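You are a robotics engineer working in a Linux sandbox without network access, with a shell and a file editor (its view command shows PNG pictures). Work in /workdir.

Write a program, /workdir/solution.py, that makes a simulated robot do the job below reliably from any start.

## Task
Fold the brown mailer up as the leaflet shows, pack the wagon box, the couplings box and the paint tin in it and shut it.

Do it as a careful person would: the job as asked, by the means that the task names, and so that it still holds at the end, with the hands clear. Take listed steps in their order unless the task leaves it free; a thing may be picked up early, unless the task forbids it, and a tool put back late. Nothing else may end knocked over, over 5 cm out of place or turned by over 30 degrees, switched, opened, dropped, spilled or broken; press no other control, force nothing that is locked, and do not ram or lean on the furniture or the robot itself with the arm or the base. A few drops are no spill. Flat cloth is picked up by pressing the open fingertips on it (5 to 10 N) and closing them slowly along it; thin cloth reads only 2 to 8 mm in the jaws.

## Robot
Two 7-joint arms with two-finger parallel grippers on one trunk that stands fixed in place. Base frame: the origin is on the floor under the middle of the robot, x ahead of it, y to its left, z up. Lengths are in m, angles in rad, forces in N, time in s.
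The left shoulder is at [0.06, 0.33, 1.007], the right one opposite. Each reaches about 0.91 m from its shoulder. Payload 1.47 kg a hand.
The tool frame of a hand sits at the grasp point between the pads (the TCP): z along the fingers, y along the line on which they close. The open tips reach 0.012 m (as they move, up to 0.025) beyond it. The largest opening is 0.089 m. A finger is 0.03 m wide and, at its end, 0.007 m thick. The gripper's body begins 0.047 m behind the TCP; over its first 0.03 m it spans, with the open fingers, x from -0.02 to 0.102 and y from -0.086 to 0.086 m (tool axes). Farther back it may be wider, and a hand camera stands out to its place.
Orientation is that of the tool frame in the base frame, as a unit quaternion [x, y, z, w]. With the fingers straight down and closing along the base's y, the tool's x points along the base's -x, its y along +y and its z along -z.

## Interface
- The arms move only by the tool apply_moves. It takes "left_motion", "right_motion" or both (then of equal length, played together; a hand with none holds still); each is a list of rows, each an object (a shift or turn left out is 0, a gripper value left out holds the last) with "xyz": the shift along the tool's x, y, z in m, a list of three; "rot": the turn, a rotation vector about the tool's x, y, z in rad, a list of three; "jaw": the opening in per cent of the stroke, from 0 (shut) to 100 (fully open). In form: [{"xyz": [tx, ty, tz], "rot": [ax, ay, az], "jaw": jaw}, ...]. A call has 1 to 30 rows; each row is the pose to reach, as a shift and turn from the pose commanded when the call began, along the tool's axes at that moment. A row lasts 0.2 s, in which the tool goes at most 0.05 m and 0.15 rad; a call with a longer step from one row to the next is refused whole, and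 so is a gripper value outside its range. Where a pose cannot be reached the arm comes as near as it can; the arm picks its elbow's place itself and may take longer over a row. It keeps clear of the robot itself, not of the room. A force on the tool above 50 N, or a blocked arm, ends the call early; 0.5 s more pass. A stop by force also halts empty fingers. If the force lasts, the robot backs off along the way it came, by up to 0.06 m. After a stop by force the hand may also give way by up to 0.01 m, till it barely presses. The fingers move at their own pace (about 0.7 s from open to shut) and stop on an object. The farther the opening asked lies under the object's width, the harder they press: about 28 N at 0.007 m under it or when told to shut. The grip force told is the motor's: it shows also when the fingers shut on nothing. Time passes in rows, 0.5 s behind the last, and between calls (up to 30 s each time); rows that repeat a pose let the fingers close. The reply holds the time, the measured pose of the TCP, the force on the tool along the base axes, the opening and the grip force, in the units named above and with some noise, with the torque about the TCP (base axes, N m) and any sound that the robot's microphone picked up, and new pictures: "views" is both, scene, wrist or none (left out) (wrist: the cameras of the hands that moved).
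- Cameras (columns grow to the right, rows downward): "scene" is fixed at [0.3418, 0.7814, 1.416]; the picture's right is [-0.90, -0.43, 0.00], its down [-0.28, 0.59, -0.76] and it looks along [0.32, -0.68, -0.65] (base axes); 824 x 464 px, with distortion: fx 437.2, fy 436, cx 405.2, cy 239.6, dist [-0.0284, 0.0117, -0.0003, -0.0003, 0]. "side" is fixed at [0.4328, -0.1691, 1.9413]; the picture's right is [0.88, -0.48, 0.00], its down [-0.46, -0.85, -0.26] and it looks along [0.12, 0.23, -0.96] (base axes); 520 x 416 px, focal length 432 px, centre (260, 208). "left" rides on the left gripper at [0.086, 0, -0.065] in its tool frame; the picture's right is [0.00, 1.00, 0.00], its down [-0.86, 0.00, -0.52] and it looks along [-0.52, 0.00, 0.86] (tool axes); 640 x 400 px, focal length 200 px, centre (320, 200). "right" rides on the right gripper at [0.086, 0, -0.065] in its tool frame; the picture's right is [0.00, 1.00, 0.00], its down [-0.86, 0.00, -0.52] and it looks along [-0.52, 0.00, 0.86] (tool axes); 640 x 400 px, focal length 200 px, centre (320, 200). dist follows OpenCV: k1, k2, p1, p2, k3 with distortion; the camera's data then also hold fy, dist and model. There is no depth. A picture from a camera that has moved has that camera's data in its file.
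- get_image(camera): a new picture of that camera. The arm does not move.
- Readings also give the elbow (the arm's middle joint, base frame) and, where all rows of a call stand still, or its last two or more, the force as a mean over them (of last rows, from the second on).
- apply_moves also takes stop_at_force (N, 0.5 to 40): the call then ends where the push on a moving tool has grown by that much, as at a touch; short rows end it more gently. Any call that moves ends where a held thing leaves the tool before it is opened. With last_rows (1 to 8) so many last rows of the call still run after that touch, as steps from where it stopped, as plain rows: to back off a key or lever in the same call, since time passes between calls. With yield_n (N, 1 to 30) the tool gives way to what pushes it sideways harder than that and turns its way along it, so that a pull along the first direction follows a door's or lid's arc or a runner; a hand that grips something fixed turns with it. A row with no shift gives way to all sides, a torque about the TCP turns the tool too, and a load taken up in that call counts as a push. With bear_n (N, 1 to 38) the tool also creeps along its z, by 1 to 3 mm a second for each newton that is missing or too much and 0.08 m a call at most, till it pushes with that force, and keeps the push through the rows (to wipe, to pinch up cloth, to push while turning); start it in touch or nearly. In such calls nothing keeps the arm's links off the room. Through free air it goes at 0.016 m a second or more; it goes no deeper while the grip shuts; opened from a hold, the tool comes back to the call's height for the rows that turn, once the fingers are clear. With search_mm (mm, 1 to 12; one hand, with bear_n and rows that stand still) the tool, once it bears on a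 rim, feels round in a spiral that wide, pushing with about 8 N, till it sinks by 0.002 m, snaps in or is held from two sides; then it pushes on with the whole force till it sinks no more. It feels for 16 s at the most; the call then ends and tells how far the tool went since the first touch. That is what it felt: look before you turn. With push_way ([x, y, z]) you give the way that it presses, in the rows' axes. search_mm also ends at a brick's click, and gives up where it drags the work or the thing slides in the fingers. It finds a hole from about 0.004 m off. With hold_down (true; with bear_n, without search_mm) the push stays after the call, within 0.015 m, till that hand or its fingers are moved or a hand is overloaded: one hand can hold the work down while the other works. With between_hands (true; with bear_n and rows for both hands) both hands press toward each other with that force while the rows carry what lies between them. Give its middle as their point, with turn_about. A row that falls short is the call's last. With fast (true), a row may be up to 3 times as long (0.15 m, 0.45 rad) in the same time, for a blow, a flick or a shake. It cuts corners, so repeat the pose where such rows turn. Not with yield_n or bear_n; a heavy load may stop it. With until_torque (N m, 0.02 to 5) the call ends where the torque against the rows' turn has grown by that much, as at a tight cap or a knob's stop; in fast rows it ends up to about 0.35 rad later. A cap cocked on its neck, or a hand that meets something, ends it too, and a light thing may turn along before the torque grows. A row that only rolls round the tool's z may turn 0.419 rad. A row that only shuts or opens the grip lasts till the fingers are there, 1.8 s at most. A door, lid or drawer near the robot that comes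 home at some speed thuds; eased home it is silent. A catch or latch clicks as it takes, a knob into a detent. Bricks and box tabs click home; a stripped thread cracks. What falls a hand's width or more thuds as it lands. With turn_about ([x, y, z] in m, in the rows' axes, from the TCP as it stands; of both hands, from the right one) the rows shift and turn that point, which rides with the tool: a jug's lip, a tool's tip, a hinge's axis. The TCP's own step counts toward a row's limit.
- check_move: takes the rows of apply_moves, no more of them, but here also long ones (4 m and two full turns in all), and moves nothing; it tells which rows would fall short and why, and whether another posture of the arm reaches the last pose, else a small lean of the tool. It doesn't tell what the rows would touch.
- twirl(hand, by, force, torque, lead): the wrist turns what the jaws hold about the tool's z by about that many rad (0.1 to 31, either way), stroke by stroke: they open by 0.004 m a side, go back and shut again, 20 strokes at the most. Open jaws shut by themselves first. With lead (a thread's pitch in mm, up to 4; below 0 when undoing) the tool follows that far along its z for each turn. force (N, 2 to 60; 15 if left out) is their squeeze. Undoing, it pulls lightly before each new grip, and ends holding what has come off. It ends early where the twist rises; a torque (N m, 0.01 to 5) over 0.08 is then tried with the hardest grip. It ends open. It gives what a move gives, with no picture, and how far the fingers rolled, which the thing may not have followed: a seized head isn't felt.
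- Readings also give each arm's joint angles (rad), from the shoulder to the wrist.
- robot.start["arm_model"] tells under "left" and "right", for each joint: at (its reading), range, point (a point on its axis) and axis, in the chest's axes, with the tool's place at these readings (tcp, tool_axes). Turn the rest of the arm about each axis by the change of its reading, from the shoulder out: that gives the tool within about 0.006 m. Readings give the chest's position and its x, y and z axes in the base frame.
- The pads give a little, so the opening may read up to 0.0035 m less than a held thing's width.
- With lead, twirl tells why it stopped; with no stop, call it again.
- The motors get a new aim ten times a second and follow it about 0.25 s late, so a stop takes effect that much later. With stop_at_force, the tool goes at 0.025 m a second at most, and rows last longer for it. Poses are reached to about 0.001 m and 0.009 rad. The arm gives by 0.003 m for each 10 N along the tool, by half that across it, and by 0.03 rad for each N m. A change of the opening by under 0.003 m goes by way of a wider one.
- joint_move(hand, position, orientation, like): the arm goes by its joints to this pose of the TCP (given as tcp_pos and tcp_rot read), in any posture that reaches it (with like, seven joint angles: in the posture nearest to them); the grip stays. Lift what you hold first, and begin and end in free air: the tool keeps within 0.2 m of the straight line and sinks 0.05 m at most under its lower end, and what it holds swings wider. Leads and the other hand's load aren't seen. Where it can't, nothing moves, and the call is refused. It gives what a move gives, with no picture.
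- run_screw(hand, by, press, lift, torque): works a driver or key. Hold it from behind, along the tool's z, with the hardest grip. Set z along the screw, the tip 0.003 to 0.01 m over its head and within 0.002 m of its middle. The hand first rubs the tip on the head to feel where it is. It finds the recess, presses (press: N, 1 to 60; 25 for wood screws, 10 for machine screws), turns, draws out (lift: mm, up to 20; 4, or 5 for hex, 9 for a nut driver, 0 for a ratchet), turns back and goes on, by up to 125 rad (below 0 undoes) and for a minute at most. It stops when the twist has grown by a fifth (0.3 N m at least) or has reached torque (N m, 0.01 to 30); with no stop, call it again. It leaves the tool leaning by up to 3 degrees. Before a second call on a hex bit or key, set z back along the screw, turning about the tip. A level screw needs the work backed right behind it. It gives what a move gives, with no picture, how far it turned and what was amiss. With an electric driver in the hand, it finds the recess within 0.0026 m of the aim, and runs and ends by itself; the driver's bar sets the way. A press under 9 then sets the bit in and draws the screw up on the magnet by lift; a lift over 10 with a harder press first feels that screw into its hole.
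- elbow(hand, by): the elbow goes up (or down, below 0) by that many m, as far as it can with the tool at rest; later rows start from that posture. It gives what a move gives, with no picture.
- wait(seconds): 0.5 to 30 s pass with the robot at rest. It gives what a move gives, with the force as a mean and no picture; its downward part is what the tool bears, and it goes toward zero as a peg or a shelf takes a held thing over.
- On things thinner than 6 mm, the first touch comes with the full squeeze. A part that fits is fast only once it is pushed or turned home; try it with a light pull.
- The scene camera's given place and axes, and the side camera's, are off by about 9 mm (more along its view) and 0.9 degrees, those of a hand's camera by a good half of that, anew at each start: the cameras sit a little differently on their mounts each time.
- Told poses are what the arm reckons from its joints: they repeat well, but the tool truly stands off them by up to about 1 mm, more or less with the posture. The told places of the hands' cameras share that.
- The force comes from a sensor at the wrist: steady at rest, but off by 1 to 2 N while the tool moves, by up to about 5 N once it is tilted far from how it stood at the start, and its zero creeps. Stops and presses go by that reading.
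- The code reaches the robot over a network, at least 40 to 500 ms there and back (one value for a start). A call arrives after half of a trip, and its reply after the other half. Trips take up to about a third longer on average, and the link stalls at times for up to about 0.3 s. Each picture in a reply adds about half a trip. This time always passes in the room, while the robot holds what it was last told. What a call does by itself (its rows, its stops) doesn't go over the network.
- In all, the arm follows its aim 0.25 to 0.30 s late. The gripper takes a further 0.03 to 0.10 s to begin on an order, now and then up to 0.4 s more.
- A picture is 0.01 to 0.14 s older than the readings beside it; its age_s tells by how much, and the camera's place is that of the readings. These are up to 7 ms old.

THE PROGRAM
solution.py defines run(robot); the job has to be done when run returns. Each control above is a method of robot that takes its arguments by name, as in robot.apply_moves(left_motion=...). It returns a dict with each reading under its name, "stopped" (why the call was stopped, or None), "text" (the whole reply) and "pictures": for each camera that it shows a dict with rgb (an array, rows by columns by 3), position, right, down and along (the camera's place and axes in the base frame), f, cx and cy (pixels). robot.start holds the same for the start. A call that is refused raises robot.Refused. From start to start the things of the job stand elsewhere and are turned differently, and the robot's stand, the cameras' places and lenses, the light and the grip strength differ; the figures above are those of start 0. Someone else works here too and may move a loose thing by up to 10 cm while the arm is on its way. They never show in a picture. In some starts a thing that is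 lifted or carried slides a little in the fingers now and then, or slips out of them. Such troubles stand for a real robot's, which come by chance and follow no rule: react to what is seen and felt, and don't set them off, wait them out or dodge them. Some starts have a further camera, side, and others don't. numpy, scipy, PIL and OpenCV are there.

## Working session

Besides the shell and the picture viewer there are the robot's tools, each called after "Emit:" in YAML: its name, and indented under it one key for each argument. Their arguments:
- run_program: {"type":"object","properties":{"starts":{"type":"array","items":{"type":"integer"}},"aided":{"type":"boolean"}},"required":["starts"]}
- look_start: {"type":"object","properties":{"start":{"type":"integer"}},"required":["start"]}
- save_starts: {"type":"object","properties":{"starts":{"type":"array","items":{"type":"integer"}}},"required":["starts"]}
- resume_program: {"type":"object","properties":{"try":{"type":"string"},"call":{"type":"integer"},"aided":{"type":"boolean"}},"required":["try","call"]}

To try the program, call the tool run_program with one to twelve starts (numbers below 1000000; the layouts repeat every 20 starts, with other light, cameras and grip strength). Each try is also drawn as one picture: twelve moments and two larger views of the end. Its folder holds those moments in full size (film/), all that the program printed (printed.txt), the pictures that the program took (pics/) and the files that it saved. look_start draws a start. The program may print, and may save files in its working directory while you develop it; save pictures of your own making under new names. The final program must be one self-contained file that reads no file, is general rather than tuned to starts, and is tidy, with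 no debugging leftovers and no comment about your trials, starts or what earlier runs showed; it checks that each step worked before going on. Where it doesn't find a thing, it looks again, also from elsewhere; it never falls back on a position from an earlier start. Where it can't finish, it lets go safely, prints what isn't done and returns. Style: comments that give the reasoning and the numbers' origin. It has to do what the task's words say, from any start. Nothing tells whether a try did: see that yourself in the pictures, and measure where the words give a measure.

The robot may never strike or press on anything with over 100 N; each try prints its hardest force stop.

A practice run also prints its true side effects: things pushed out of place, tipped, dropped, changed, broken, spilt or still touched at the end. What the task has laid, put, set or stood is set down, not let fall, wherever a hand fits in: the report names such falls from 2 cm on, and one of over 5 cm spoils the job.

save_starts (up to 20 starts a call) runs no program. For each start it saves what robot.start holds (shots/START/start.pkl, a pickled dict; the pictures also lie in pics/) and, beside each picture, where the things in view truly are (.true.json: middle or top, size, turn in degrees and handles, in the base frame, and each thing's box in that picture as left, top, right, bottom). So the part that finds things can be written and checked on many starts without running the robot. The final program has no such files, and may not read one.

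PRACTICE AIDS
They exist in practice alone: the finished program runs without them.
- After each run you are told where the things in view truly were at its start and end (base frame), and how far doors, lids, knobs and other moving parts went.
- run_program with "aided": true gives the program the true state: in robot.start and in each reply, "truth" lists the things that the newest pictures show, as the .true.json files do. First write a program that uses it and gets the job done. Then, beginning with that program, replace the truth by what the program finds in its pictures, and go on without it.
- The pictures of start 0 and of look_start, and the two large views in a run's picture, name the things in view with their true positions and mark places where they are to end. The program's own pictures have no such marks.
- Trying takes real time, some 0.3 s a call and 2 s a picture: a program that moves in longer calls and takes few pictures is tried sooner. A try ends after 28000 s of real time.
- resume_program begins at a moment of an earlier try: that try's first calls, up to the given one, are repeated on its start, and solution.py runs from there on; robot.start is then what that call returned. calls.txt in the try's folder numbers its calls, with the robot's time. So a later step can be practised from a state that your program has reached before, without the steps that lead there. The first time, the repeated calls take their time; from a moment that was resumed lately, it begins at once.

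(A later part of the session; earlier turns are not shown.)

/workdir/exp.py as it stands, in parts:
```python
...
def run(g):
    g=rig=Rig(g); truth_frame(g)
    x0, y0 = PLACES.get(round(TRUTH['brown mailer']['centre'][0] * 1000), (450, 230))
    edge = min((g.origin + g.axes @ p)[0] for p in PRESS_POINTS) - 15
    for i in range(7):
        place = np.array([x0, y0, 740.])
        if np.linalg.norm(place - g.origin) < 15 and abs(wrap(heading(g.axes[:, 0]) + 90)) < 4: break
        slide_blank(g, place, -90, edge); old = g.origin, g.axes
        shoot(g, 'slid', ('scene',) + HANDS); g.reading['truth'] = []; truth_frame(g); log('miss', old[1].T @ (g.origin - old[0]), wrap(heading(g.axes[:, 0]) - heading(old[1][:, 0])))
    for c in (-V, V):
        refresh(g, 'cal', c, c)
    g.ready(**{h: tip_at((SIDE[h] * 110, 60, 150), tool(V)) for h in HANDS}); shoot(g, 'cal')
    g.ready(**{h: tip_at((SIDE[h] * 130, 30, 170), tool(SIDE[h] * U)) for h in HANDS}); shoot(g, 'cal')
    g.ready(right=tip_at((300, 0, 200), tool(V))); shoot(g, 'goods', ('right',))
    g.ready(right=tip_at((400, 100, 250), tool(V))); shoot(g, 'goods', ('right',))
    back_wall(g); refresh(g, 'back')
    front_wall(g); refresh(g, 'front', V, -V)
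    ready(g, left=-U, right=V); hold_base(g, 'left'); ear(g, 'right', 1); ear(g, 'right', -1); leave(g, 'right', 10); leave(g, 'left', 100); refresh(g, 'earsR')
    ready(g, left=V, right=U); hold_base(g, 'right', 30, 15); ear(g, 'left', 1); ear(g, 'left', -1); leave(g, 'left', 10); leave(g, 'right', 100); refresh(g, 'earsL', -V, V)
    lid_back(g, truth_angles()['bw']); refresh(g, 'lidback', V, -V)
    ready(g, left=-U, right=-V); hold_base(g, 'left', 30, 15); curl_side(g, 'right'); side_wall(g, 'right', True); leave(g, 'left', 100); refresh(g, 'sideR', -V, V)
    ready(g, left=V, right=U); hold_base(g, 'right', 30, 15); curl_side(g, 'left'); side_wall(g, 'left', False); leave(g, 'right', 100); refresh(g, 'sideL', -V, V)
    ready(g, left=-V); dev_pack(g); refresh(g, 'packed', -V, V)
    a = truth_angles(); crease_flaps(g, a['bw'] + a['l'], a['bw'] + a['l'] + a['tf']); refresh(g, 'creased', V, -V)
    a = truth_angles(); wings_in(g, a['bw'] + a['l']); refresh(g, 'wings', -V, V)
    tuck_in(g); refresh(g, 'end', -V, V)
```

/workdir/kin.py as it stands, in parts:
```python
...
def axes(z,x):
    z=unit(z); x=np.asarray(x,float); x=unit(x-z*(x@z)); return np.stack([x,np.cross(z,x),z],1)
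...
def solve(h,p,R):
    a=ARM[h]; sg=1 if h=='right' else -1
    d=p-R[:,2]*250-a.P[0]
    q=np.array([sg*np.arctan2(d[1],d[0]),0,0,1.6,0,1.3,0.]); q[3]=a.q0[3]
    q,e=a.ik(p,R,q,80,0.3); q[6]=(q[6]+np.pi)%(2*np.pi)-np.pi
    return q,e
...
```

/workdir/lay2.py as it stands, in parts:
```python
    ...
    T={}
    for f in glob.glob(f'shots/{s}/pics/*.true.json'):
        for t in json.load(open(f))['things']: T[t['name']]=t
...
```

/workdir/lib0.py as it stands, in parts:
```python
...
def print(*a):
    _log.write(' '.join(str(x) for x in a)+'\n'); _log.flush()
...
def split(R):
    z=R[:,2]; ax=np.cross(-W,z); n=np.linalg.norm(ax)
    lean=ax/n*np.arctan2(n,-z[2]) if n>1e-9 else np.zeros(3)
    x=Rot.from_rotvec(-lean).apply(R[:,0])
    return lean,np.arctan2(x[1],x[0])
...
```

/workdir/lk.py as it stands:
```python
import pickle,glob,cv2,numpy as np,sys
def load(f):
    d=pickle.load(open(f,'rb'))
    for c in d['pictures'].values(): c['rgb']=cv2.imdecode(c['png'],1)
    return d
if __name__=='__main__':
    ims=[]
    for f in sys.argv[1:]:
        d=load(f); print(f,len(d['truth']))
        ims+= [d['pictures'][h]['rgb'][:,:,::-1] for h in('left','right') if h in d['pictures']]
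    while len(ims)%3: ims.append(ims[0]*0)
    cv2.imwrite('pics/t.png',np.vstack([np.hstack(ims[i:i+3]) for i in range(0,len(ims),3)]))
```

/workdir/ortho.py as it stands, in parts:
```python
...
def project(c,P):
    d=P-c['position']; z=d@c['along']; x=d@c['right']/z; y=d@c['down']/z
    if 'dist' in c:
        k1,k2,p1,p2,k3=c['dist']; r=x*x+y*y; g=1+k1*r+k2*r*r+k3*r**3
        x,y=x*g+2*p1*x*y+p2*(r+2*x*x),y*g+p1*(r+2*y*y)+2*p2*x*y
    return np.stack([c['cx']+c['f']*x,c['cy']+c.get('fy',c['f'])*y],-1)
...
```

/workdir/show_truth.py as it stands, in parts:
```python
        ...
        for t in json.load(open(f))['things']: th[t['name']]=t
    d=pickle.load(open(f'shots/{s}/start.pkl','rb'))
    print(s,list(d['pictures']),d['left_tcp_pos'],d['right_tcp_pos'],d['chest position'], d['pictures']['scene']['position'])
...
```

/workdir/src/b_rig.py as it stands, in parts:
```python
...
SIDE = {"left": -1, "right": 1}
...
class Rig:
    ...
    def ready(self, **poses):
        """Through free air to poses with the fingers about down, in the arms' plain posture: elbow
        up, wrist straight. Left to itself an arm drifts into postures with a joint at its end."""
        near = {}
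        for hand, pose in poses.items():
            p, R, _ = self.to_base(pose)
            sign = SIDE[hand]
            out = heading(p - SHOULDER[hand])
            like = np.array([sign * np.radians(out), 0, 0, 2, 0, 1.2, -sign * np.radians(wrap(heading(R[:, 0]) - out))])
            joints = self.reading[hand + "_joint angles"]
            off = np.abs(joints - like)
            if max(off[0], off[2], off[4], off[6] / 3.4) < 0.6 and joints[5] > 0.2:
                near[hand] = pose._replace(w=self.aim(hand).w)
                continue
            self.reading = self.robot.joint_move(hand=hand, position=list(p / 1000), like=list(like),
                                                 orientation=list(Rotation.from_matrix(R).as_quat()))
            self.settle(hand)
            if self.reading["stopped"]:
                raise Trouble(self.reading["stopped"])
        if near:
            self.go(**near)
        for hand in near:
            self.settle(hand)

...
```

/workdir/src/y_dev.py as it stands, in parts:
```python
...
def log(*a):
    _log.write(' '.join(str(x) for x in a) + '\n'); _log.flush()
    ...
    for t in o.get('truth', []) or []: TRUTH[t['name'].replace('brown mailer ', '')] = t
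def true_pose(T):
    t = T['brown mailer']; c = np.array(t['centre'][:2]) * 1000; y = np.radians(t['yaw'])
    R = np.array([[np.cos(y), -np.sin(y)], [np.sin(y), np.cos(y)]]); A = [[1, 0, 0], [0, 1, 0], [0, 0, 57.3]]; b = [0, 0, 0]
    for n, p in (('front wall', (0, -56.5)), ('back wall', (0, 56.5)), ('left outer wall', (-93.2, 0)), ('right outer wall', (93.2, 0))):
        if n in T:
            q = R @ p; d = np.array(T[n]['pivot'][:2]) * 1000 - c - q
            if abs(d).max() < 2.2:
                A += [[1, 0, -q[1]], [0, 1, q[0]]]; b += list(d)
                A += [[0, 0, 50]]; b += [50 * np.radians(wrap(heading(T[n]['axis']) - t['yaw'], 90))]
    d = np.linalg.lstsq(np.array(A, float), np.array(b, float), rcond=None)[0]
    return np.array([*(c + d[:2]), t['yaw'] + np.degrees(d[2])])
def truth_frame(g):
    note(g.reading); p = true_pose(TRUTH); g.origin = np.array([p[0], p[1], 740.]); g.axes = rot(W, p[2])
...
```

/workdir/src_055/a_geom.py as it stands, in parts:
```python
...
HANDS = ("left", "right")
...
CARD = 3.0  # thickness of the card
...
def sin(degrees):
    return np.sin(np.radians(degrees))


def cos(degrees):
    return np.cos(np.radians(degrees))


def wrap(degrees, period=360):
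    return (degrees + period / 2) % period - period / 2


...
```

View /workdir/pics/t.png

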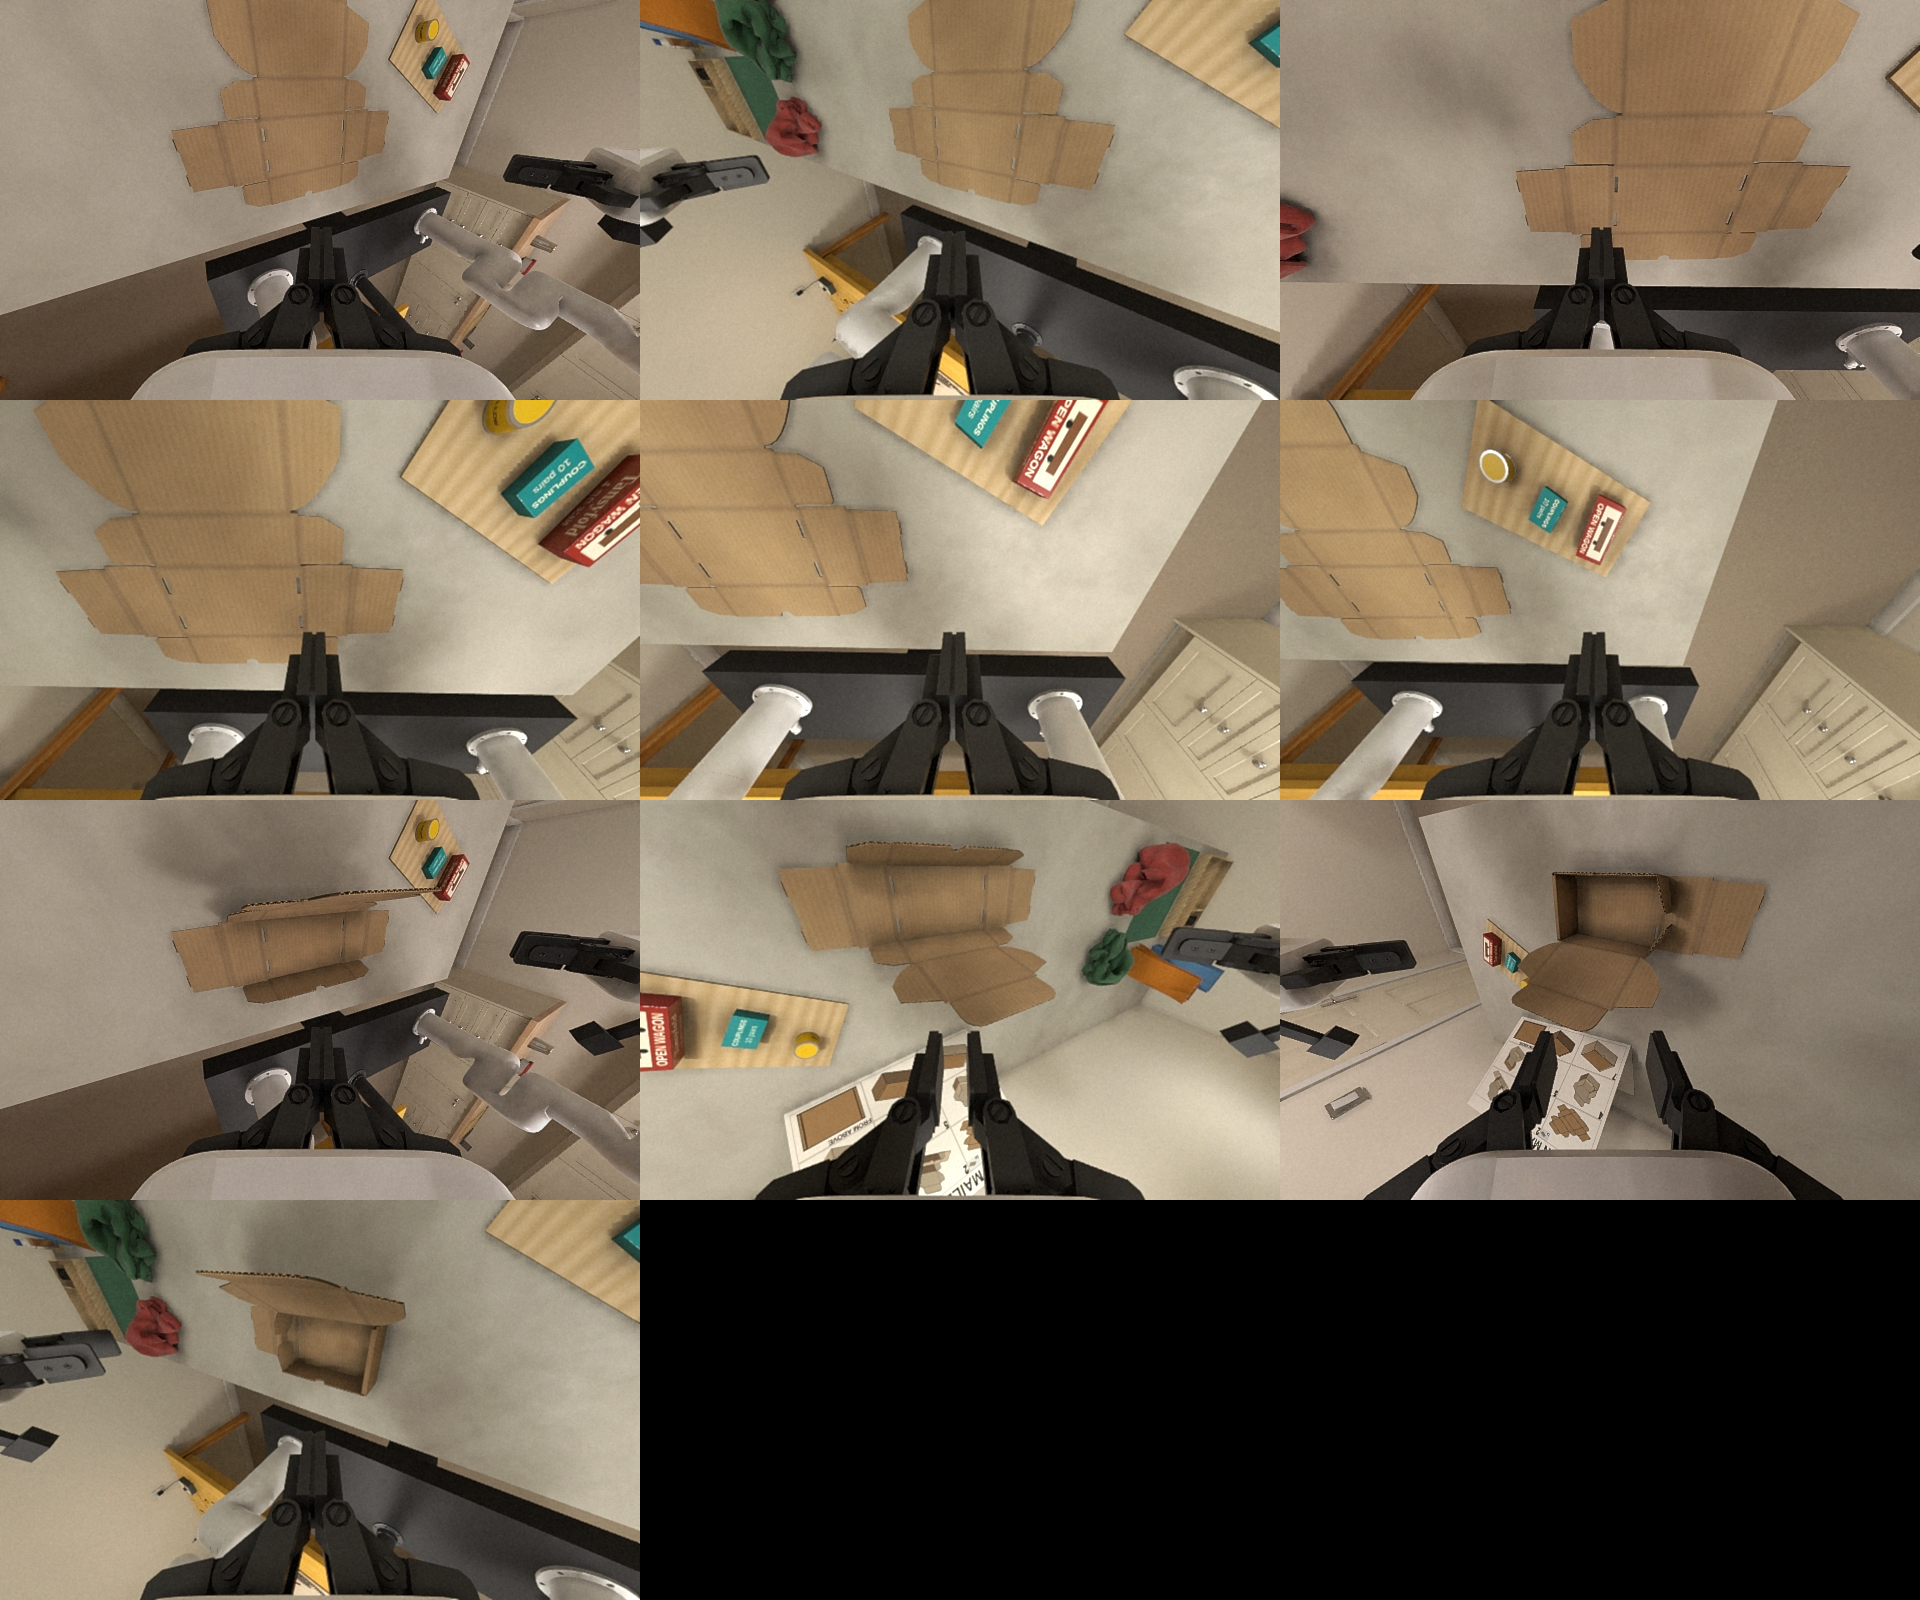

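```bash
cd /workdir; cat > c1.py <<'E'
from lk import *
import pickle
ims=[]
for f,h in (('runs/056_start7/look_13_sideR.pkl','left'),('runs/056_start7/look_13_sideR.pkl','right'),('runs/056_start13/look_11_earsL.pkl','left'),('runs/056_start9/look_07_cal.pkl','right')):
    f=glob.glob(f.replace(f.split('look_')[1][:2],'*',1))[0]
    im=load(f)['pictures'][h]['rgb'][10:240,170:490].astype(float)
    a=np.log((im[...,0]+6)/(im[...,2]+6)); a0=np.percentile(a,30)
    b=np.log((im[...,0]+6)/(im[...,1]+6)); b0=np.median(b[abs(a-a0)<.03]); m=a-a0>.25
    print(a0,b0,np.percentile((a-a0)[m],[10,50,90]),np.percentile(((b-b0)/(a-a0+1e-9))[m],[10,50,90]))
    ims.append(np.hstack([im[...,::-1],np.dstack([np.clip((a-a0)*300+40,0,255)]*3),np.dstack([np.clip((im[...,0]-np.exp(a0)*im[...,2])*3+40,0,255)]*3)]))
cv2.imwrite('pics/t.png',cv2.resize(np.vstack(ims).astype(np.uint8),None,fx=1.7,fy=1.7,interpolation=cv2.INTER_CUBIC))
import json
from ortho import project
for s in range(20):
    d=pickle.load(open(f'shots/{s}/start.pkl','rb')); T={t['name']:t for t in json.load(open(f'shots/{s}/pics/000_scene.true.json'))['things']}; o=''
    for n,c in d['pictures'].items():
        if n=='right':continue
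        m=T['brown mailer']; y=np.radians(m['yaw']); R=np.array([[np.cos(y),-np.sin(y),0],[np.sin(y),np.cos(y),0],[0,0,1]])
        def col(p):
            u,v=project(c,m['centre']+R@p).astype(int); 
            return c['rgb'][max(v-2,0):v+3,max(u-2,0):u+3].reshape(-1,3).mean(0)+6 if 0<=u<c['rgb'].shape[1] and 0<=v<c['rgb'].shape[0] else np.full(3,np.nan)
        k=np.nanmedian([col(p) for p in ([0,0,0],[.05,0,0],[-.12,0,0],[0,.17,0],[.12,0,0])],0); t=np.nanmedian([col(p) for p in ([.2,.12,0],[-.2,.12,0],[-.2,.2,0],[.2,.2,0],[-.27,0,0])],0)
        o+=f' {n}: a0 {np.log(t[0]/t[2]):.2f} da {np.log(k[0]/k[2]*t[2]/t[0]):.2f} r {np.log(k[0]/k[1]*t[1]/t[0])/np.log(k[0]/k[2]*t[2]/t[0]):.2f} L{t[1]:.0f}'
    if s%2==0: print(s,o)
E
python c1.py 2>/dev/null
```

```text
0.20566892079094581 0.0870113769896297 [0.32599079 0.373534   0.49483698] [0.38007009 0.4399648  0.49919274]
0.19556678354397525 0.056833474763166004 [0.31525884 0.36223905 0.4975804 ] [0.38785284 0.4465692  0.50487204]
0.2638145910451375 0.09166718852582387 [0.31963367 0.35210124 0.40358009] [0.41369091 0.44508204 0.4757033 ]
0.19497267434751336 0.057457055024787214 [0.31585295 0.3431984  0.36781269] [0.40164091 0.42843313 0.45719541]
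0  scene: a0 0.22 da 0.35 r 0.39 L140 left: a0 0.20 da 0.35 r 0.39 L162 side: a0 0.20 da 0.34 r 0.40 L158
2  scene: a0 0.17 da 0.32 r 0.39 L141 left: a0 0.16 da 0.33 r 0.41 L135 side: a0 0.16 da 0.34 r 0.39 L145
4  scene: a0 0.20 da 0.33 r 0.40 L147 left: a0 0.18 da 0.34 r 0.40 L144 side: a0 0.20 da 0.34 r 0.38 L193
6  scene: a0 0.21 da 0.33 r 0.38 L168 left: a0 0.09 da 0.33 r 0.38 L173 side: a0 0.20 da 0.33 r 0.40 L153
8  scene: a0 0.40 da 0.12 r 0.61 L165 left: a0 0.25 da 0.32 r 0.38 L147 side: a0 0.12 da 0.44 r 0.35 L207
10  scene: a0 0.04 da 0.38 r 0.40 L179 left: a0 0.17 da 0.34 r 0.34 L181 side: a0 0.27 da 0.25 r 0.38 L165
12  scene: a0 0.18 da 0.35 r 0.42 L139 left: a0 0.17 da 0.35 r 0.38 L148 side: a0 0.20 da 0.34 r 0.37 L147
14  scene: a0 0.32 da 0.34 r 0.41 L138 left: a0 0.19 da 0.35 r 0.41 L168 side: a0 0.19 da 0.33 r 0.38 L122
16  scene: a0 0.28 da 0.33 r 0.40 L143 left: a0 0.30 da 0.34 r 0.42 L147 side: a0 0.34 da 0.33 r 0.40 L146
18  scene: a0 0.26 da 0.43 r 0.38 L205 left: a0 0.27 da 0.35 r 0.41 L135 side: a0 0.21 da 0.37 r 0.43 L149
```

View /workdir/pics/t.png

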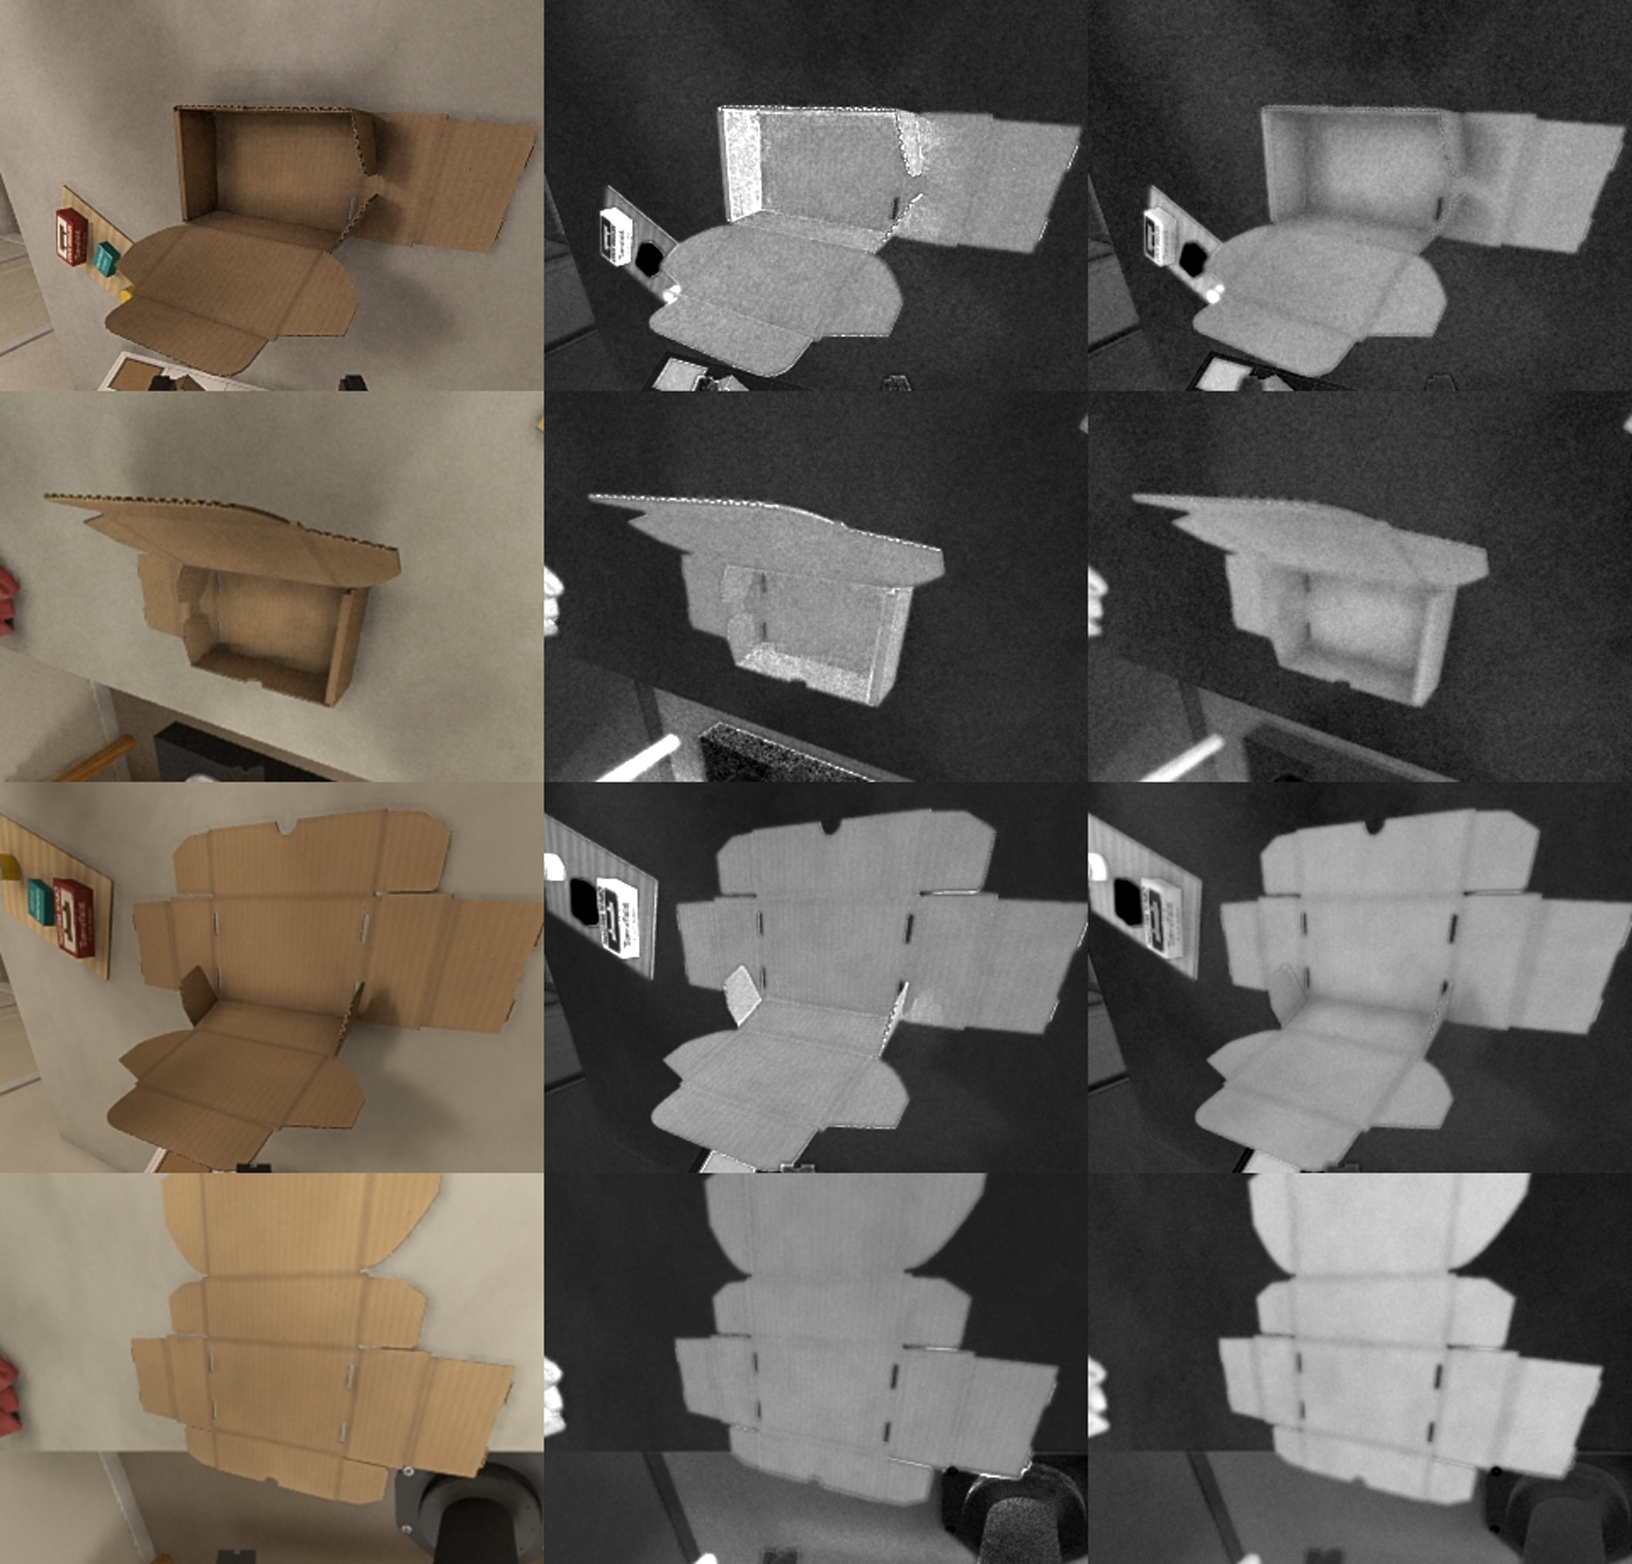

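```bash
cd /workdir; cat > src/c_shape.py <<'E'


# ---------------------------------------------------------------------------------------------
# The mailer's shape. Its frame stands on the table under the middle of the base, with u to the
# right and v toward the lid. Sizes are those of the flat blank, from crease to crease.

Panel = namedtuple("Panel", "parent hinge axis outline")


def cut_blank():
    def box(u0, u1, v0, v1):
        return [(u0, v0), (u1, v0), (u1, v1), (u0, v1)]

    corner = [(56.5 + 22 * cos(a), 260 + 22 * sin(a)) for a in (0, 30, 60, 90)]
    tuck = [(78.5, 227.1)] + corner
    ear = [(90, 59.5), (139, 59.5), (143, 63), (143, 102), (117, 116), (90, 116)]
    wing = [(82, 121), (100, 126), (115, 141), (134.5, 168), (134.5, 204), (82, 221)]
    panels = {"base": Panel(None, 0 * U, U, box(-93.2, 93.2, -56.5, 56.5)),
              "front": Panel("base", -56.5 * V, -U, box(-90, 90, -117.5, -56.5)),
              "back": Panel("base", 56.5 * V, U, box(-90, 90, 56.5, 117.5)),
              "lid": Panel("back", 117.5 * V, U, box(-82, 82, 117.5, 227.1)),
              "tuck": Panel("lid", 227.1 * V, U, tuck + [(-u, v) for u, v in tuck[::-1]])}
    for side, s in SIDE.items():
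        for name, parent, hinge, outline in (
                ("front ear", "front", 90, [(u, -v) for u, v in ear]),
                ("back ear", "back", 90, ear),
                ("outer", "base", 93.2, box(93.2, 154.2, -58, 58)),
                ("top", side + " outer", 154.2, box(154.2, 161.3, -54, 54)),
                ("inner", side + " top", 161.3, [(161.3, -54), (221, -51.5), (221, 51.5), (161.3, 54)]),
                ("wing", "lid", 82, wing)):
            panels[side + " " + name] = Panel(parent, s * hinge * U, -s * V, [(s * u, v) for u, v in outline])
    return {name: panel._replace(outline=np.array([(u, v, CARD / 2) for u, v in panel.outline]))
            for name, panel in panels.items()}


PANELS = cut_blank()
PLACE = ("x", "y", "yaw")


def flat_state(x, y, z, yaw):
    """A state gives the frame's place and each crease's fold in degrees. The lid's and the tuck's
    are counted from lying back on the table, since that is what the hands need to know."""
    return dict({name: 0.0 for name in PANELS}, x=x, y=y, z=z, yaw=yaw)


def folded(state):
    """For each panel the turn and shift that take it from the flat blank into the base frame."""
    def turned(axis, degrees):
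        return cv2.Rodrigues(axis * np.radians(degrees))[0]

    placed = {None: (turned(W, state["yaw"]), np.array([state["x"], state["y"], state["z"]]))}
    for name, panel in PANELS.items():
        R, t = placed[panel.parent]
        fold = turned(panel.axis, state[name] - (state[panel.parent] if name in ("lid", "tuck") else 0))
        hinge = panel.hinge + CARD / 2 * W
        placed[name] = R @ fold, R @ (hinge - fold @ hinge) + t
    return [placed[name] for name in PANELS]


def outlines(state):
    return [panel.outline @ R.T + t for panel, (R, t) in zip(PANELS.values(), folded(state))]


def rim_samples(spacing=7):
    """Points along all panels' edges, clear of the corners: panel number, place and edge direction."""
    samples = []
    for i, panel in enumerate(PANELS.values()):
        for a, b in zip(panel.outline, np.roll(panel.outline, -1, 0)):
            length = np.linalg.norm(b - a)
            count = int(round(length / spacing))
            samples += [(i, a + (b - a) * (k + 0.5) / count, (b - a) / length) for k in range(count)]
    return [np.array(column) for column in zip(*samples)]


RIM_PANEL, RIM_POINT, RIM_WAY = rim_samples()


def rim(state):
    """The samples in the base frame: places, edge directions and the panels' normals."""
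    R, t = (np.array(column)[RIM_PANEL] for column in zip(*folded(state)))
    return np.einsum("nij,nj->ni", R, RIM_POINT) + t, np.einsum("nij,nj->ni", R, RIM_WAY), R[:, :, 2]
E
cat > src/d_sight.py <<'E'


# ---------------------------------------------------------------------------------------------
# Seeing. The mailer is found by fitting the outline of its model to where the pictures show card.

CARD_RED = 0.34  # log(red / blue) of the brown card over that of the grey table, in any light


class View:
    """One picture. `mount` corrects the told camera: a shift in mm and a turn in degrees, in its own axes."""

    def __init__(self, name, picture, table_height, mount=np.zeros(6)):
        self.name, self.picture = name, picture
        self.mount(mount)
        rgb = picture["rgb"].astype(np.float32) + 6  # keeps the grain of black parts out of the ratios
        self.size = np.array(rgb.shape[1::-1])
        red, green = np.log(rgb[..., 0] / rgb[..., 2]), np.log(rgb[..., 0] / rgb[..., 1])
        # White balance on the table: the least red of the large, lit surfaces in the work area.
        area = np.stack(np.meshgrid(np.arange(250, 900, 8), np.arange(-400, 600, 8), table_height), -1).reshape(-1, 3)
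        pixels = self.project(area)
        column, row = pixels[self.shows(pixels)].astype(int).T
        lit = rgb[row, column].min(1) > 70
        if lit.sum() < 50:
            row, column = np.nonzero(rgb.min(2) > min(70, np.median(rgb.min(2)) - 1))
        else:
            row, column = row[lit], column[lit]
        grey = np.percentile(red[row, column], 30)
        plain = abs(red[row, column] - grey) < 0.03
        self.red, self.green = red - grey, green - np.median(green[row, column][plain])
        self.light = rgb.mean(2) / np.median(rgb[row, column][plain].mean(1))
        self.card = np.clip(self.red / CARD_RED, 0, 1)
        # Brown has 0.4 of that step between red and green too; red and yellow things have not.
        brown = (abs(self.green - 0.42 * self.red) < 0.12) & (self.red < 2.5 * CARD_RED)
        self.votes = cv2.resize(np.clip(4 * self.card * brown - 2.2, -1, 1), None, fx=0.5, fy=0.5, interpolation=cv2.INTER_AREA)

    def mount(self, correction):
        told = np.stack([self.picture[axis] for axis in ("right", "down", "along")], 1)
        self.position = np.array(self.picture["position"]) * 1000 + told @ correction[:3]
        self.axes = told @ cv2.Rodrigues(np.radians(correction[3:]))[0]

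    def project(self, points):
        picture = self.picture
        local = (points - self.position) @ self.axes
        x, y = np.clip(local[:, :2] / np.maximum(local[:, 2:], 1), -3, 3).T
        if "dist" in picture:
            k1, k2, p1, p2, k3 = picture["dist"]
            r = np.minimum(x * x + y * y, 2)
            radial = 1 + k1 * r + k2 * r ** 2 + k3 * r ** 3
            x, y = x * radial + 2 * p1 * x * y + p2 * (r + 2 * x * x), y * radial + p1 * (r + 2 * y * y) + 2 * p2 * x * y
        return np.stack([picture["cx"] - 0.5 + picture["f"] * x, picture["cy"] - 0.5 + picture.get("fy", picture["f"]) * y], 1)

    def shows(self, pixels, margin=1):
        return ((pixels >= margin) & (pixels < self.size - margin)).all(-1)

    def cover(self, polygons, scale):
        """A mask of the convex polygons (base frame), at `scale` times the picture's size."""
        mask = np.zeros((self.size[::-1] * scale).round().astype(int), np.uint8)
        pixels = np.int32(((self.project(np.vstack(polygons)) + 0.5) * scale - 0.5) * 16)
        start = 0
        for polygon in polygons:
            cv2.fillConvexPoly(mask, pixels[start:start + len(polygon)], 1, cv2.LINE_8, 4)
            start += len(polygon)
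        return mask

    def edges(self, state, reach):
        """Look across the model's outline, `reach` pixels either way, for the step from card to
        table. Gives the samples on the outline, the face of the card that bounds it, the outward
        normals, and the pixels of the steps (NaN where there is none)."""
        points, ways, faces = rim(state)
        pixels = self.project(points)
        along = self.project(points + ways) - pixels
        normal = along[:, ::-1] * [1, -1] / (np.linalg.norm(along, axis=1)[:, None] + 1e-9)
        mask = self.cover(outlines(state), 1)

        def bare(sign):
            probes = pixels[:, None] + sign * normal[:, None] * np.array([2, 3.5, 5])[:, None]
            column, row = np.clip(probes.round().astype(int), 0, self.size - 1).T
            return self.shows(probes).all(1) & ~mask[row, column].any(0)

        ahead, behind = bare(1), bare(-1)
        # A panel seen edge-on has too little width to show its colour.
        index = np.nonzero((ahead != behind) & (np.linalg.norm(along, axis=1) > 0.15))[0]
        if not len(index):
            return index, np.zeros(0), np.zeros((0, 2)), np.zeros((0, 2))
        normal, pixels = normal[index] * np.where(ahead[index], 1, -1)[:, None], pixels[index]
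        face = np.sign(((self.project(points[index] + faces[index]) - pixels) * normal).sum(1))
        steps = np.arange(-reach - 3.5, reach + 3.6, 0.5)
        lines = np.float32(pixels[:, None] + steps[:, None] * normal[:, None])
        profile = cv2.remap(self.card, lines[..., 0], lines[..., 1], cv2.INTER_LINEAR, borderMode=cv2.BORDER_REPLICATE)
        windows = np.lib.stride_tricks.sliding_window_view(profile, 15, 1)
        fall = windows[..., 1:7].mean(2) - windows[..., 8:14].mean(2)
        best = np.argmax(fall - 0.15 * abs(steps[7:-7]) / reach, 1)
        window = windows[np.arange(len(index)), best]
        inside, outside = window[:, :4].mean(1), window[:, -4:].mean(1)
        share = np.clip((window[:, 3:12] - outside[:, None]) / (inside - outside + 1e-6)[:, None], 0, 1)
        offset = steps[7:-7][best] + 0.5 * share.sum(1) - 2.25
        offset[(inside < 0.7) | (inside - outside < 0.35)] = np.nan
        return index, face, normal, pixels + offset[:, None] * normal


def support(views, state):
    """How well the model covers card and nothing else."""
    polygons = outlines(state)
    return sum(float(view.votes[view.cover(polygons, 0.5) > 0].sum()) for view in views)


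def scan(views, state, **ranges):
    """The best state on a grid; each range is (lowest, highest, step)."""
    grid = np.meshgrid(*[np.arange(low, high + 1e-6, step) for low, high, step in ranges.values()])
    candidates = [state] + [dict(state, **dict(zip(ranges, values))) for values in zip(*[axis.ravel() for axis in grid])]
    return max(candidates, key=lambda candidate: support(views, candidate))


def refine(views, state, free, mounts=None):
    """Least squares on the outline's distances. With `mounts`, those cameras' corrections are
    fitted as well, in place. Gives the state and, for each sample, its panel and whether it fits."""
    cameras = list(mounts or ())
    guess = np.array([state[name] for name in free] + [value for name in cameras for value in mounts[name]])
    # Weak pulls toward the guess hold what the pictures don't show; the mounts' are the data sheet's.
    doubt = np.array([30 if name in PLACE else 10 for name in free] + [5, 5, 5, 0.5, 0.5, 0.5] * len(cameras))

    def apply(values):
        for i, name in enumerate(cameras):
            mounts[name] = values[len(free) + 6 * i:][:6]
        for view in views:
            if view.name in cameras:
                view.mount(mounts[view.name])
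        return dict(state, **dict(zip(free, values)))

    def misses(values, found):
        points, _, faces = rim(apply(values))
        return np.concatenate([((view.project(points[index] + faces[index] * face[:, None] * CARD / 2) - step) * normal).sum(1)
                               for view, (index, face, normal, step) in zip(views, found)])

    values = guess.copy()
    for reach in (10, 10, 7, 5, 3, 3, 3):
        found = [view.edges(apply(values), reach) for view in views]
        miss = misses(values, found)
        seen = np.isfinite(miss)
        slopes = np.stack([(misses(values + 0.01 * e, found) - miss)[seen] / 0.01 for e in np.eye(len(values))], 1)
        change = np.zeros(len(values))
        for _ in range(6):
            weight = 1 / (1 + ((miss[seen] + slopes @ change) / (reach / 4)) ** 2)
            change = -np.linalg.solve(slopes.T * weight @ slopes + np.diag(4 / doubt ** 2),
                                      slopes.T * weight @ miss[seen] + 4 * (values - guess) / doubt ** 2)
        values = values + change
    miss = misses(values, found)
    DEBUG.update(miss=miss, found=found)
    return apply(values), RIM_PANEL[np.concatenate([index for index, *_ in found])], abs(np.nan_to_num(miss, nan=9)) < 1.3


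def find_blank(views, height):
    """The flat blank anywhere on the table, by matching its shape to a map seen from above."""
    cell, corner, half = 5, np.array([-150, -750]), 64
    x, y = np.meshgrid(np.arange(300), np.arange(340))
    points = np.stack([x * cell + corner[0], y * cell + corner[1], 0 * x + height + CARD], -1).reshape(-1, 3)
    card, count = np.zeros(len(points)), np.full(len(points), 0.5)
    for view in views:
        pixels = view.project(points)
        seen = view.shows(pixels, 2)
        column, row = (pixels[seen] / 2).astype(int).T
        card[seen] += view.votes[row, column]
        count[seen] += 1
    card = np.float32(card / count).reshape(x.shape)
    best = []
    for yaw in range(0, 360, 5):
        shape = np.zeros((2 * half + 1,) * 2, np.uint8)
        for outline in outlines(flat_state(0, 0, 0, yaw)):
            cv2.fillConvexPoly(shape, np.int32((outline[:, :2] / cell + half) * 16), 1, cv2.LINE_8, 4)
        border = cv2.dilate(shape, cv2.getStructuringElement(cv2.MORPH_ELLIPSE, (15, 15))) - shape
        _, score, _, at = cv2.minMaxLoc(cv2.matchTemplate(card, np.float32(shape / shape.sum() - border / border.sum()), cv2.TM_CCORR))
        best.append((score, *((np.array(at) + half) * cell + corner), yaw))
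    score, x, y, yaw = max(best)
    return flat_state(float(x), float(y), height, float(wrap(yaw))), score


DEBUG = {}
E
cat > vt.py <<'E'
import sys,time,json,pickle,glob
for f in sorted(glob.glob('/workdir/src/[a-x]_*.py')): exec(open(f).read())
np.set_printoptions(precision=1,suppress=True,linewidth=200)
_s=open('/workdir/src/y_dev.py').read(); exec(_s[_s.index('def true_pose'):_s.index('def truth_frame')])
from lk import load
def draw(view,state,S=2,crop=(120,0,520,260),found=None):
    im=cv2.resize(view.picture['rgb'][:,:,::-1],None,fx=S,fy=S,interpolation=cv2.INTER_CUBIC); im=(255*(im/255.)**.7).astype(np.uint8)
    for o in outlines(state): cv2.polylines(im,[np.int32(((view.project(o)+.5)*S-.5)*16)],True,(0,200,0),1,cv2.LINE_AA,4)
    if found is not None:
        for p in found[3]:
            if np.isfinite(p[0]): cv2.circle(im,tuple(np.int32(((p+.5)*S-.5)*16)),16,(0,0,255),-1,cv2.LINE_AA,4)
    return im[crop[1]*S:crop[3]*S,crop[0]*S:crop[2]*S] if crop else im
def sheet(ims,cols=2,name='pics/t.png'):
    while len(ims)%cols: ims.append(ims[0]*0)
    cv2.imwrite(name,np.vstack([np.hstack(ims[i:i+cols]) for i in range(0,len(ims),cols)]))
def pose(s): return np.array([s['x'],s['y'],s['yaw']])
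E
cat > v1.py <<'E'
exec(open('vt.py').read())
for s in range(20):
    d=pickle.load(open(f'shots/{s}/start.pkl','rb')); T={t['name'].replace('brown mailer ',''):t for f in glob.glob(f'shots/{s}/pics/*.true.json') for t in json.load(open(f))['things']}
    tp=true_pose(T); o=f'{s}'
    for cams in (('scene','left','right'),('scene',)):
        t=time.time(); views=[View(n,d['pictures'][n],740) for n in cams]
        st,sc=find_blank(views,740); e=pose(st)-tp; e[2]=wrap(e[2]); o+=f' | {sc:.2f} {e}'
    print(o,f'{time.time()-t:.1f}s')
E
python v1.py
```

```text
0 | 1.46 [ 1.  -1.4  1.2] | 1.21 [ 1.  -6.4  1.2] 0.1s
1 | 1.35 [ 1.6  4.4 -0.4] | 1.17 [-8.4 29.4 -0.4] 0.1s
2 | 1.19 [ 9.6  4.4 -2. ] | 1.01 [  4.6 -15.6  -2. ] 0.1s
3 | 1.34 [-1.2  3.8 -1.1] | 1.12 [-6.2  3.8 -1.1] 0.1s
4 | 1.49 [ 5.4 10.2 -0.9] | 1.22 [ 5.4 20.2 -0.9] 0.1s
5 | 1.09 [ 2.1  1.9 -0.3] | 1.04 [  7.1 -53.1  -0.3] 0.1s
6 | 1.44 [-1.8  0.  -1.1] | 1.22 [-1.8 10.  -1.1] 0.1s
7 | 1.31 [-0.8  1.4 -0.9] | 1.14 [-15.8  -3.6  -0.9] 0.1s
8 | 1.19 [-5.7 21.4 -2.3] | 1.15 [-15.7  31.4  -2.3] 0.1s
9 | 1.44 [-8.8  2.   2.9] | 1.20 [-8.8  2.  -2.1] 0.1s
10 | 1.36 [ -7.3 -15.3   1.4] | 1.21 [-12.3 -25.3   1.4] 0.1s
11 | 1.33 [-3.2 11.  -2. ] | 1.11 [-8.2 36.  -2. ] 0.1s
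12 | 1.37 [-4.3 -3.   0.4] | 1.17 [-9.3 -8.   0.4] 0.1s
13 | 1.33 [ 4.   2.6 -0.5] | 0.92 [14.   2.6 -0.5] 0.1s
14 | 1.22 [ 0.  13.8 -1.5] | 1.06 [-15.   38.8  -1.5] 0.1s
15 | 1.29 [ 2.4  4.7 -3. ] | 1.05 [ 2.4  9.7 -3. ] 0.1s
16 | 1.48 [-3.   1.  -0.1] | 1.13 [-8.  11.  -0.1] 0.1s
17 | 1.30 [ 6.6 12.  -3.3] | 1.14 [21.6  2.   1.7] 0.1s
18 | 1.41 [1.6 9.8 0.7] | 1.04 [1.6 4.8 0.7] 0.1s
19 | 1.37 [  5.2 -12.8  -1.3] | 1.22 [ 10.2 -27.8  -1.3] 0.1s
```

```bash
cd /workdir; cat > v2.py <<'E'
exec(open('vt.py').read())
def calib(run,sel=None,free=PLACE+('z',)):
    L=[load(f) for f in sorted(glob.glob(f'runs/{run}/look_*_cal.pkl'))]
    views=[View(h,d['pictures'][h],740) for i,d in enumerate(L) if sel is None or i in sel for h in HANDS]
    st,sc=find_blank(views,740); mounts={h:np.zeros(6) for h in HANDS}
    for k in range(2): st,pan,ok=refine(views,st,free,mounts)
    T={}
    for d in L: T.update(d['truth'])
    return st,mounts,views,pan,ok,true_pose(T)
if __name__=='__main__':
  np.set_printoptions(precision=2)
  for run in ('056_start7','056_start13','056_start0','056_start2','056_start9'):
    for sel in (None,(0,1),(2,3)):
        t=time.time(); st,m,views,pan,ok,tp=calib(run,sel); ms=DEBUG['miss']
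        print(run,pose(st)-tp,f"z{st['z']:.2f}",m['left'],m['right'],f'ok {ok.mean():.2f} n{len(ok)} mean {np.mean(ms[ok]):.2f} sd {np.std(ms[ok]):.2f} {time.time()-t:.1f}s')
  st,m,views,pan,ok,tp=calib('056_start7')
  sheet([draw(v,st,2,(90,0,560,270),f) for v,f in list(zip(views,DEBUG['found']))[1:7:2]+list(zip(views,DEBUG['found']))[6:7]])
  idx=np.concatenate([f[0] for f in DEBUG['found']]); ms=DEBUG['miss']; o=''
  key=[(RIM_PANEL[i],tuple(RIM_WAY[i].round(2)[:2])) for i in idx]
  for k in sorted(set(key)):
      s=np.array([q==k for q in key])&np.isfinite(ms)
      if s.sum()>8: o+=f'{list(PANELS)[k[0]]}{RIM_POINT[idx[s]].mean(0)[:2].round().astype(int)}:{np.median(ms[s]):.2f}; '
  print(o)
E
python v2.py
```

```text
056_start7 [-1.18  1.88  0.12] z740.93 [ -0.86  -0.62 -14.85   0.34  -0.3    0.3 ] [ 2.49 -4.15 -1.32 -0.68 -0.04  0.28] ok 0.84 n1741 mean 0.07 sd 0.53 0.6s
056_start7 [-1.71  1.66  1.23] z740.30 [ -1.17  -0.14 -15.73   0.34   0.24  -0.84] [ 1.76 -1.86 -0.7  -0.38  0.42 -0.69] ok 0.94 n864 mean 0.02 sd 0.45 0.4s
056_start7 [-1.19  1.82 -0.1 ] z735.49 [  0.42  -4.11 -10.38   0.24  -0.54   0.49] [ 3.49 -5.78  3.12 -0.47 -0.18  0.52] ok 0.84 n881 mean 0.06 sd 0.45 0.4s
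056_start13 [-0.33  0.45  0.31] z738.94 [ 1.91 -5.62 -9.43  0.11 -0.47 -0.24] [-3.95  2.81 -5.93 -0.07 -0.14  0.46] ok 0.88 n1745 mean 0.01 sd 0.47 0.6s
056_start13 [-0.56  0.49 -0.11] z738.80 [ 1.77 -4.99 -9.4   0.19 -0.58  0.14] [-3.76  2.52 -6.24 -0.11 -0.36  0.89] ok 0.95 n864 mean 0.02 sd 0.42 0.4s
056_start13 [-0.19  0.52  0.45] z733.74 [ 1.31 -8.13 -4.88  0.15 -0.37 -0.38] [-4.62 -0.18 -1.51 -0.1  -0.02  0.32] ok 0.82 n880 mean -0.02 sd 0.46 0.4s
056_start0 [-0.14  0.31 -0.12] z739.87 [-3.    2.66 -1.26  0.08  0.31  0.1 ] [ 3.64 -3.52  8.78 -0.04 -0.32  0.18] ok 0.84 n1727 mean 0.07 sd 0.50 0.6s
056_start0 [-0.26  0.29  0.16] z739.43 [-1.83  3.3  -1.92  0.1   0.36 -0.27] [ 2.67 -2.78  8.93  0.06 -0.14 -0.04] ok 0.92 n857 mean 0.01 sd 0.44 0.4s
056_start0 [-0.14  0.31 -0.21] z742.73 [-2.66  3.99 -3.73  0.09  0.22  0.18] [ 3.58 -1.41  5.94  0.08 -0.27  0.33] ok 0.78 n866 mean 0.05 sd 0.52 0.4s
056_start2 [-0.47  0.06 -0.11] z739.48 [-2.44 -6.38 -8.42  0.09 -0.18 -0.08] [-0.2   1.76 -0.17  0.4  -0.23  0.09] ok 0.88 n1739 mean 0.06 sd 0.45 0.5s
056_start2 [-0.46  0.05  0.23] z739.18 [-2.66 -5.68 -8.8   0.14  0.02 -0.43] [-0.57  2.42 -0.01  0.5  -0.07 -0.24] ok 0.94 n868 mean 0.02 sd 0.40 0.4s
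056_start2 [-0.72  0.06 -0.25] z737.10 [-2.01 -7.92 -6.37  0.05 -0.29  0.08] [ 0.29  0.97  1.78  0.45 -0.27  0.23] ok 0.83 n875 mean 0.04 sd 0.46 0.4s
056_start9 [-1.28 -0.03  0.29] z740.51 [ 0.93  0.55 -4.58 -0.24  0.39  0.19] [ 6.6  -1.69 -1.21 -0.17  0.07  0.14] ok 0.79 n1726 mean 0.05 sd 0.54 0.6s
056_start9 [-1.35  0.21 -0.74] z740.07 [ 1.82  1.86 -3.96 -0.03 -0.08  1.14] [ 7.15 -1.7  -2.   -0.26 -0.44  1.15] ok 0.92 n863 mean 0.03 sd 0.47 0.4s
056_start9 [-1.5   0.05  0.66] z738.00 [-0.52  1.04 -2.73  0.05  0.56 -0.19] [ 5.2  -3.62  0.79 -0.28  0.36 -0.2 ] ok 0.76 n869 mean 0.06 sd 0.50 0.4s
front[   0 -118]:-0.02; lid[-82 167]:-0.35; tuck[  0 282]:-0.39; tuck[-78 244]:0.24; tuck[ 78 244]:0.32; left front ear[-143  -82]:0.21; left front ear[-130 -109]:0.46; left front ear[-104 -116]:0.41; left back ear[-143   83]:0.30; left back ear[-130  109]:1.01; left back ear[-106  116]:0.57; left outer[-149  -58]:0.18; left outer[-149   58]:-0.23; left inner[-191  -53]:0.38; left inner[-221   -2]:-0.16; left inner[-191   53]:0.16; left wing[-95 125]:-0.08; left wing[-108  134]:-0.40; left wing[-125  154]:-0.64; left wing[-134  186]:0.24; left wing[-111  211]:-0.08; right front ear[ 104 -116]:0.63; right front ear[ 130 -109]:0.69; right front ear[143 -82]:0.14; right back ear[106 116]:0.45; right back ear[130 109]:0.80; right back ear[143  83]:0.39; right outer[148  58]:-0.12; right outer[149 -58]:0.02; right inner[191  53]:0.08; right inner[221   0]:-0.21; right inner[190 -53]:0.34; right wing[109 212]:0.04; right wing[134 185]:0.30; right wing[125 154]:-0.51; right wing[108 134]:-0.43; 
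```

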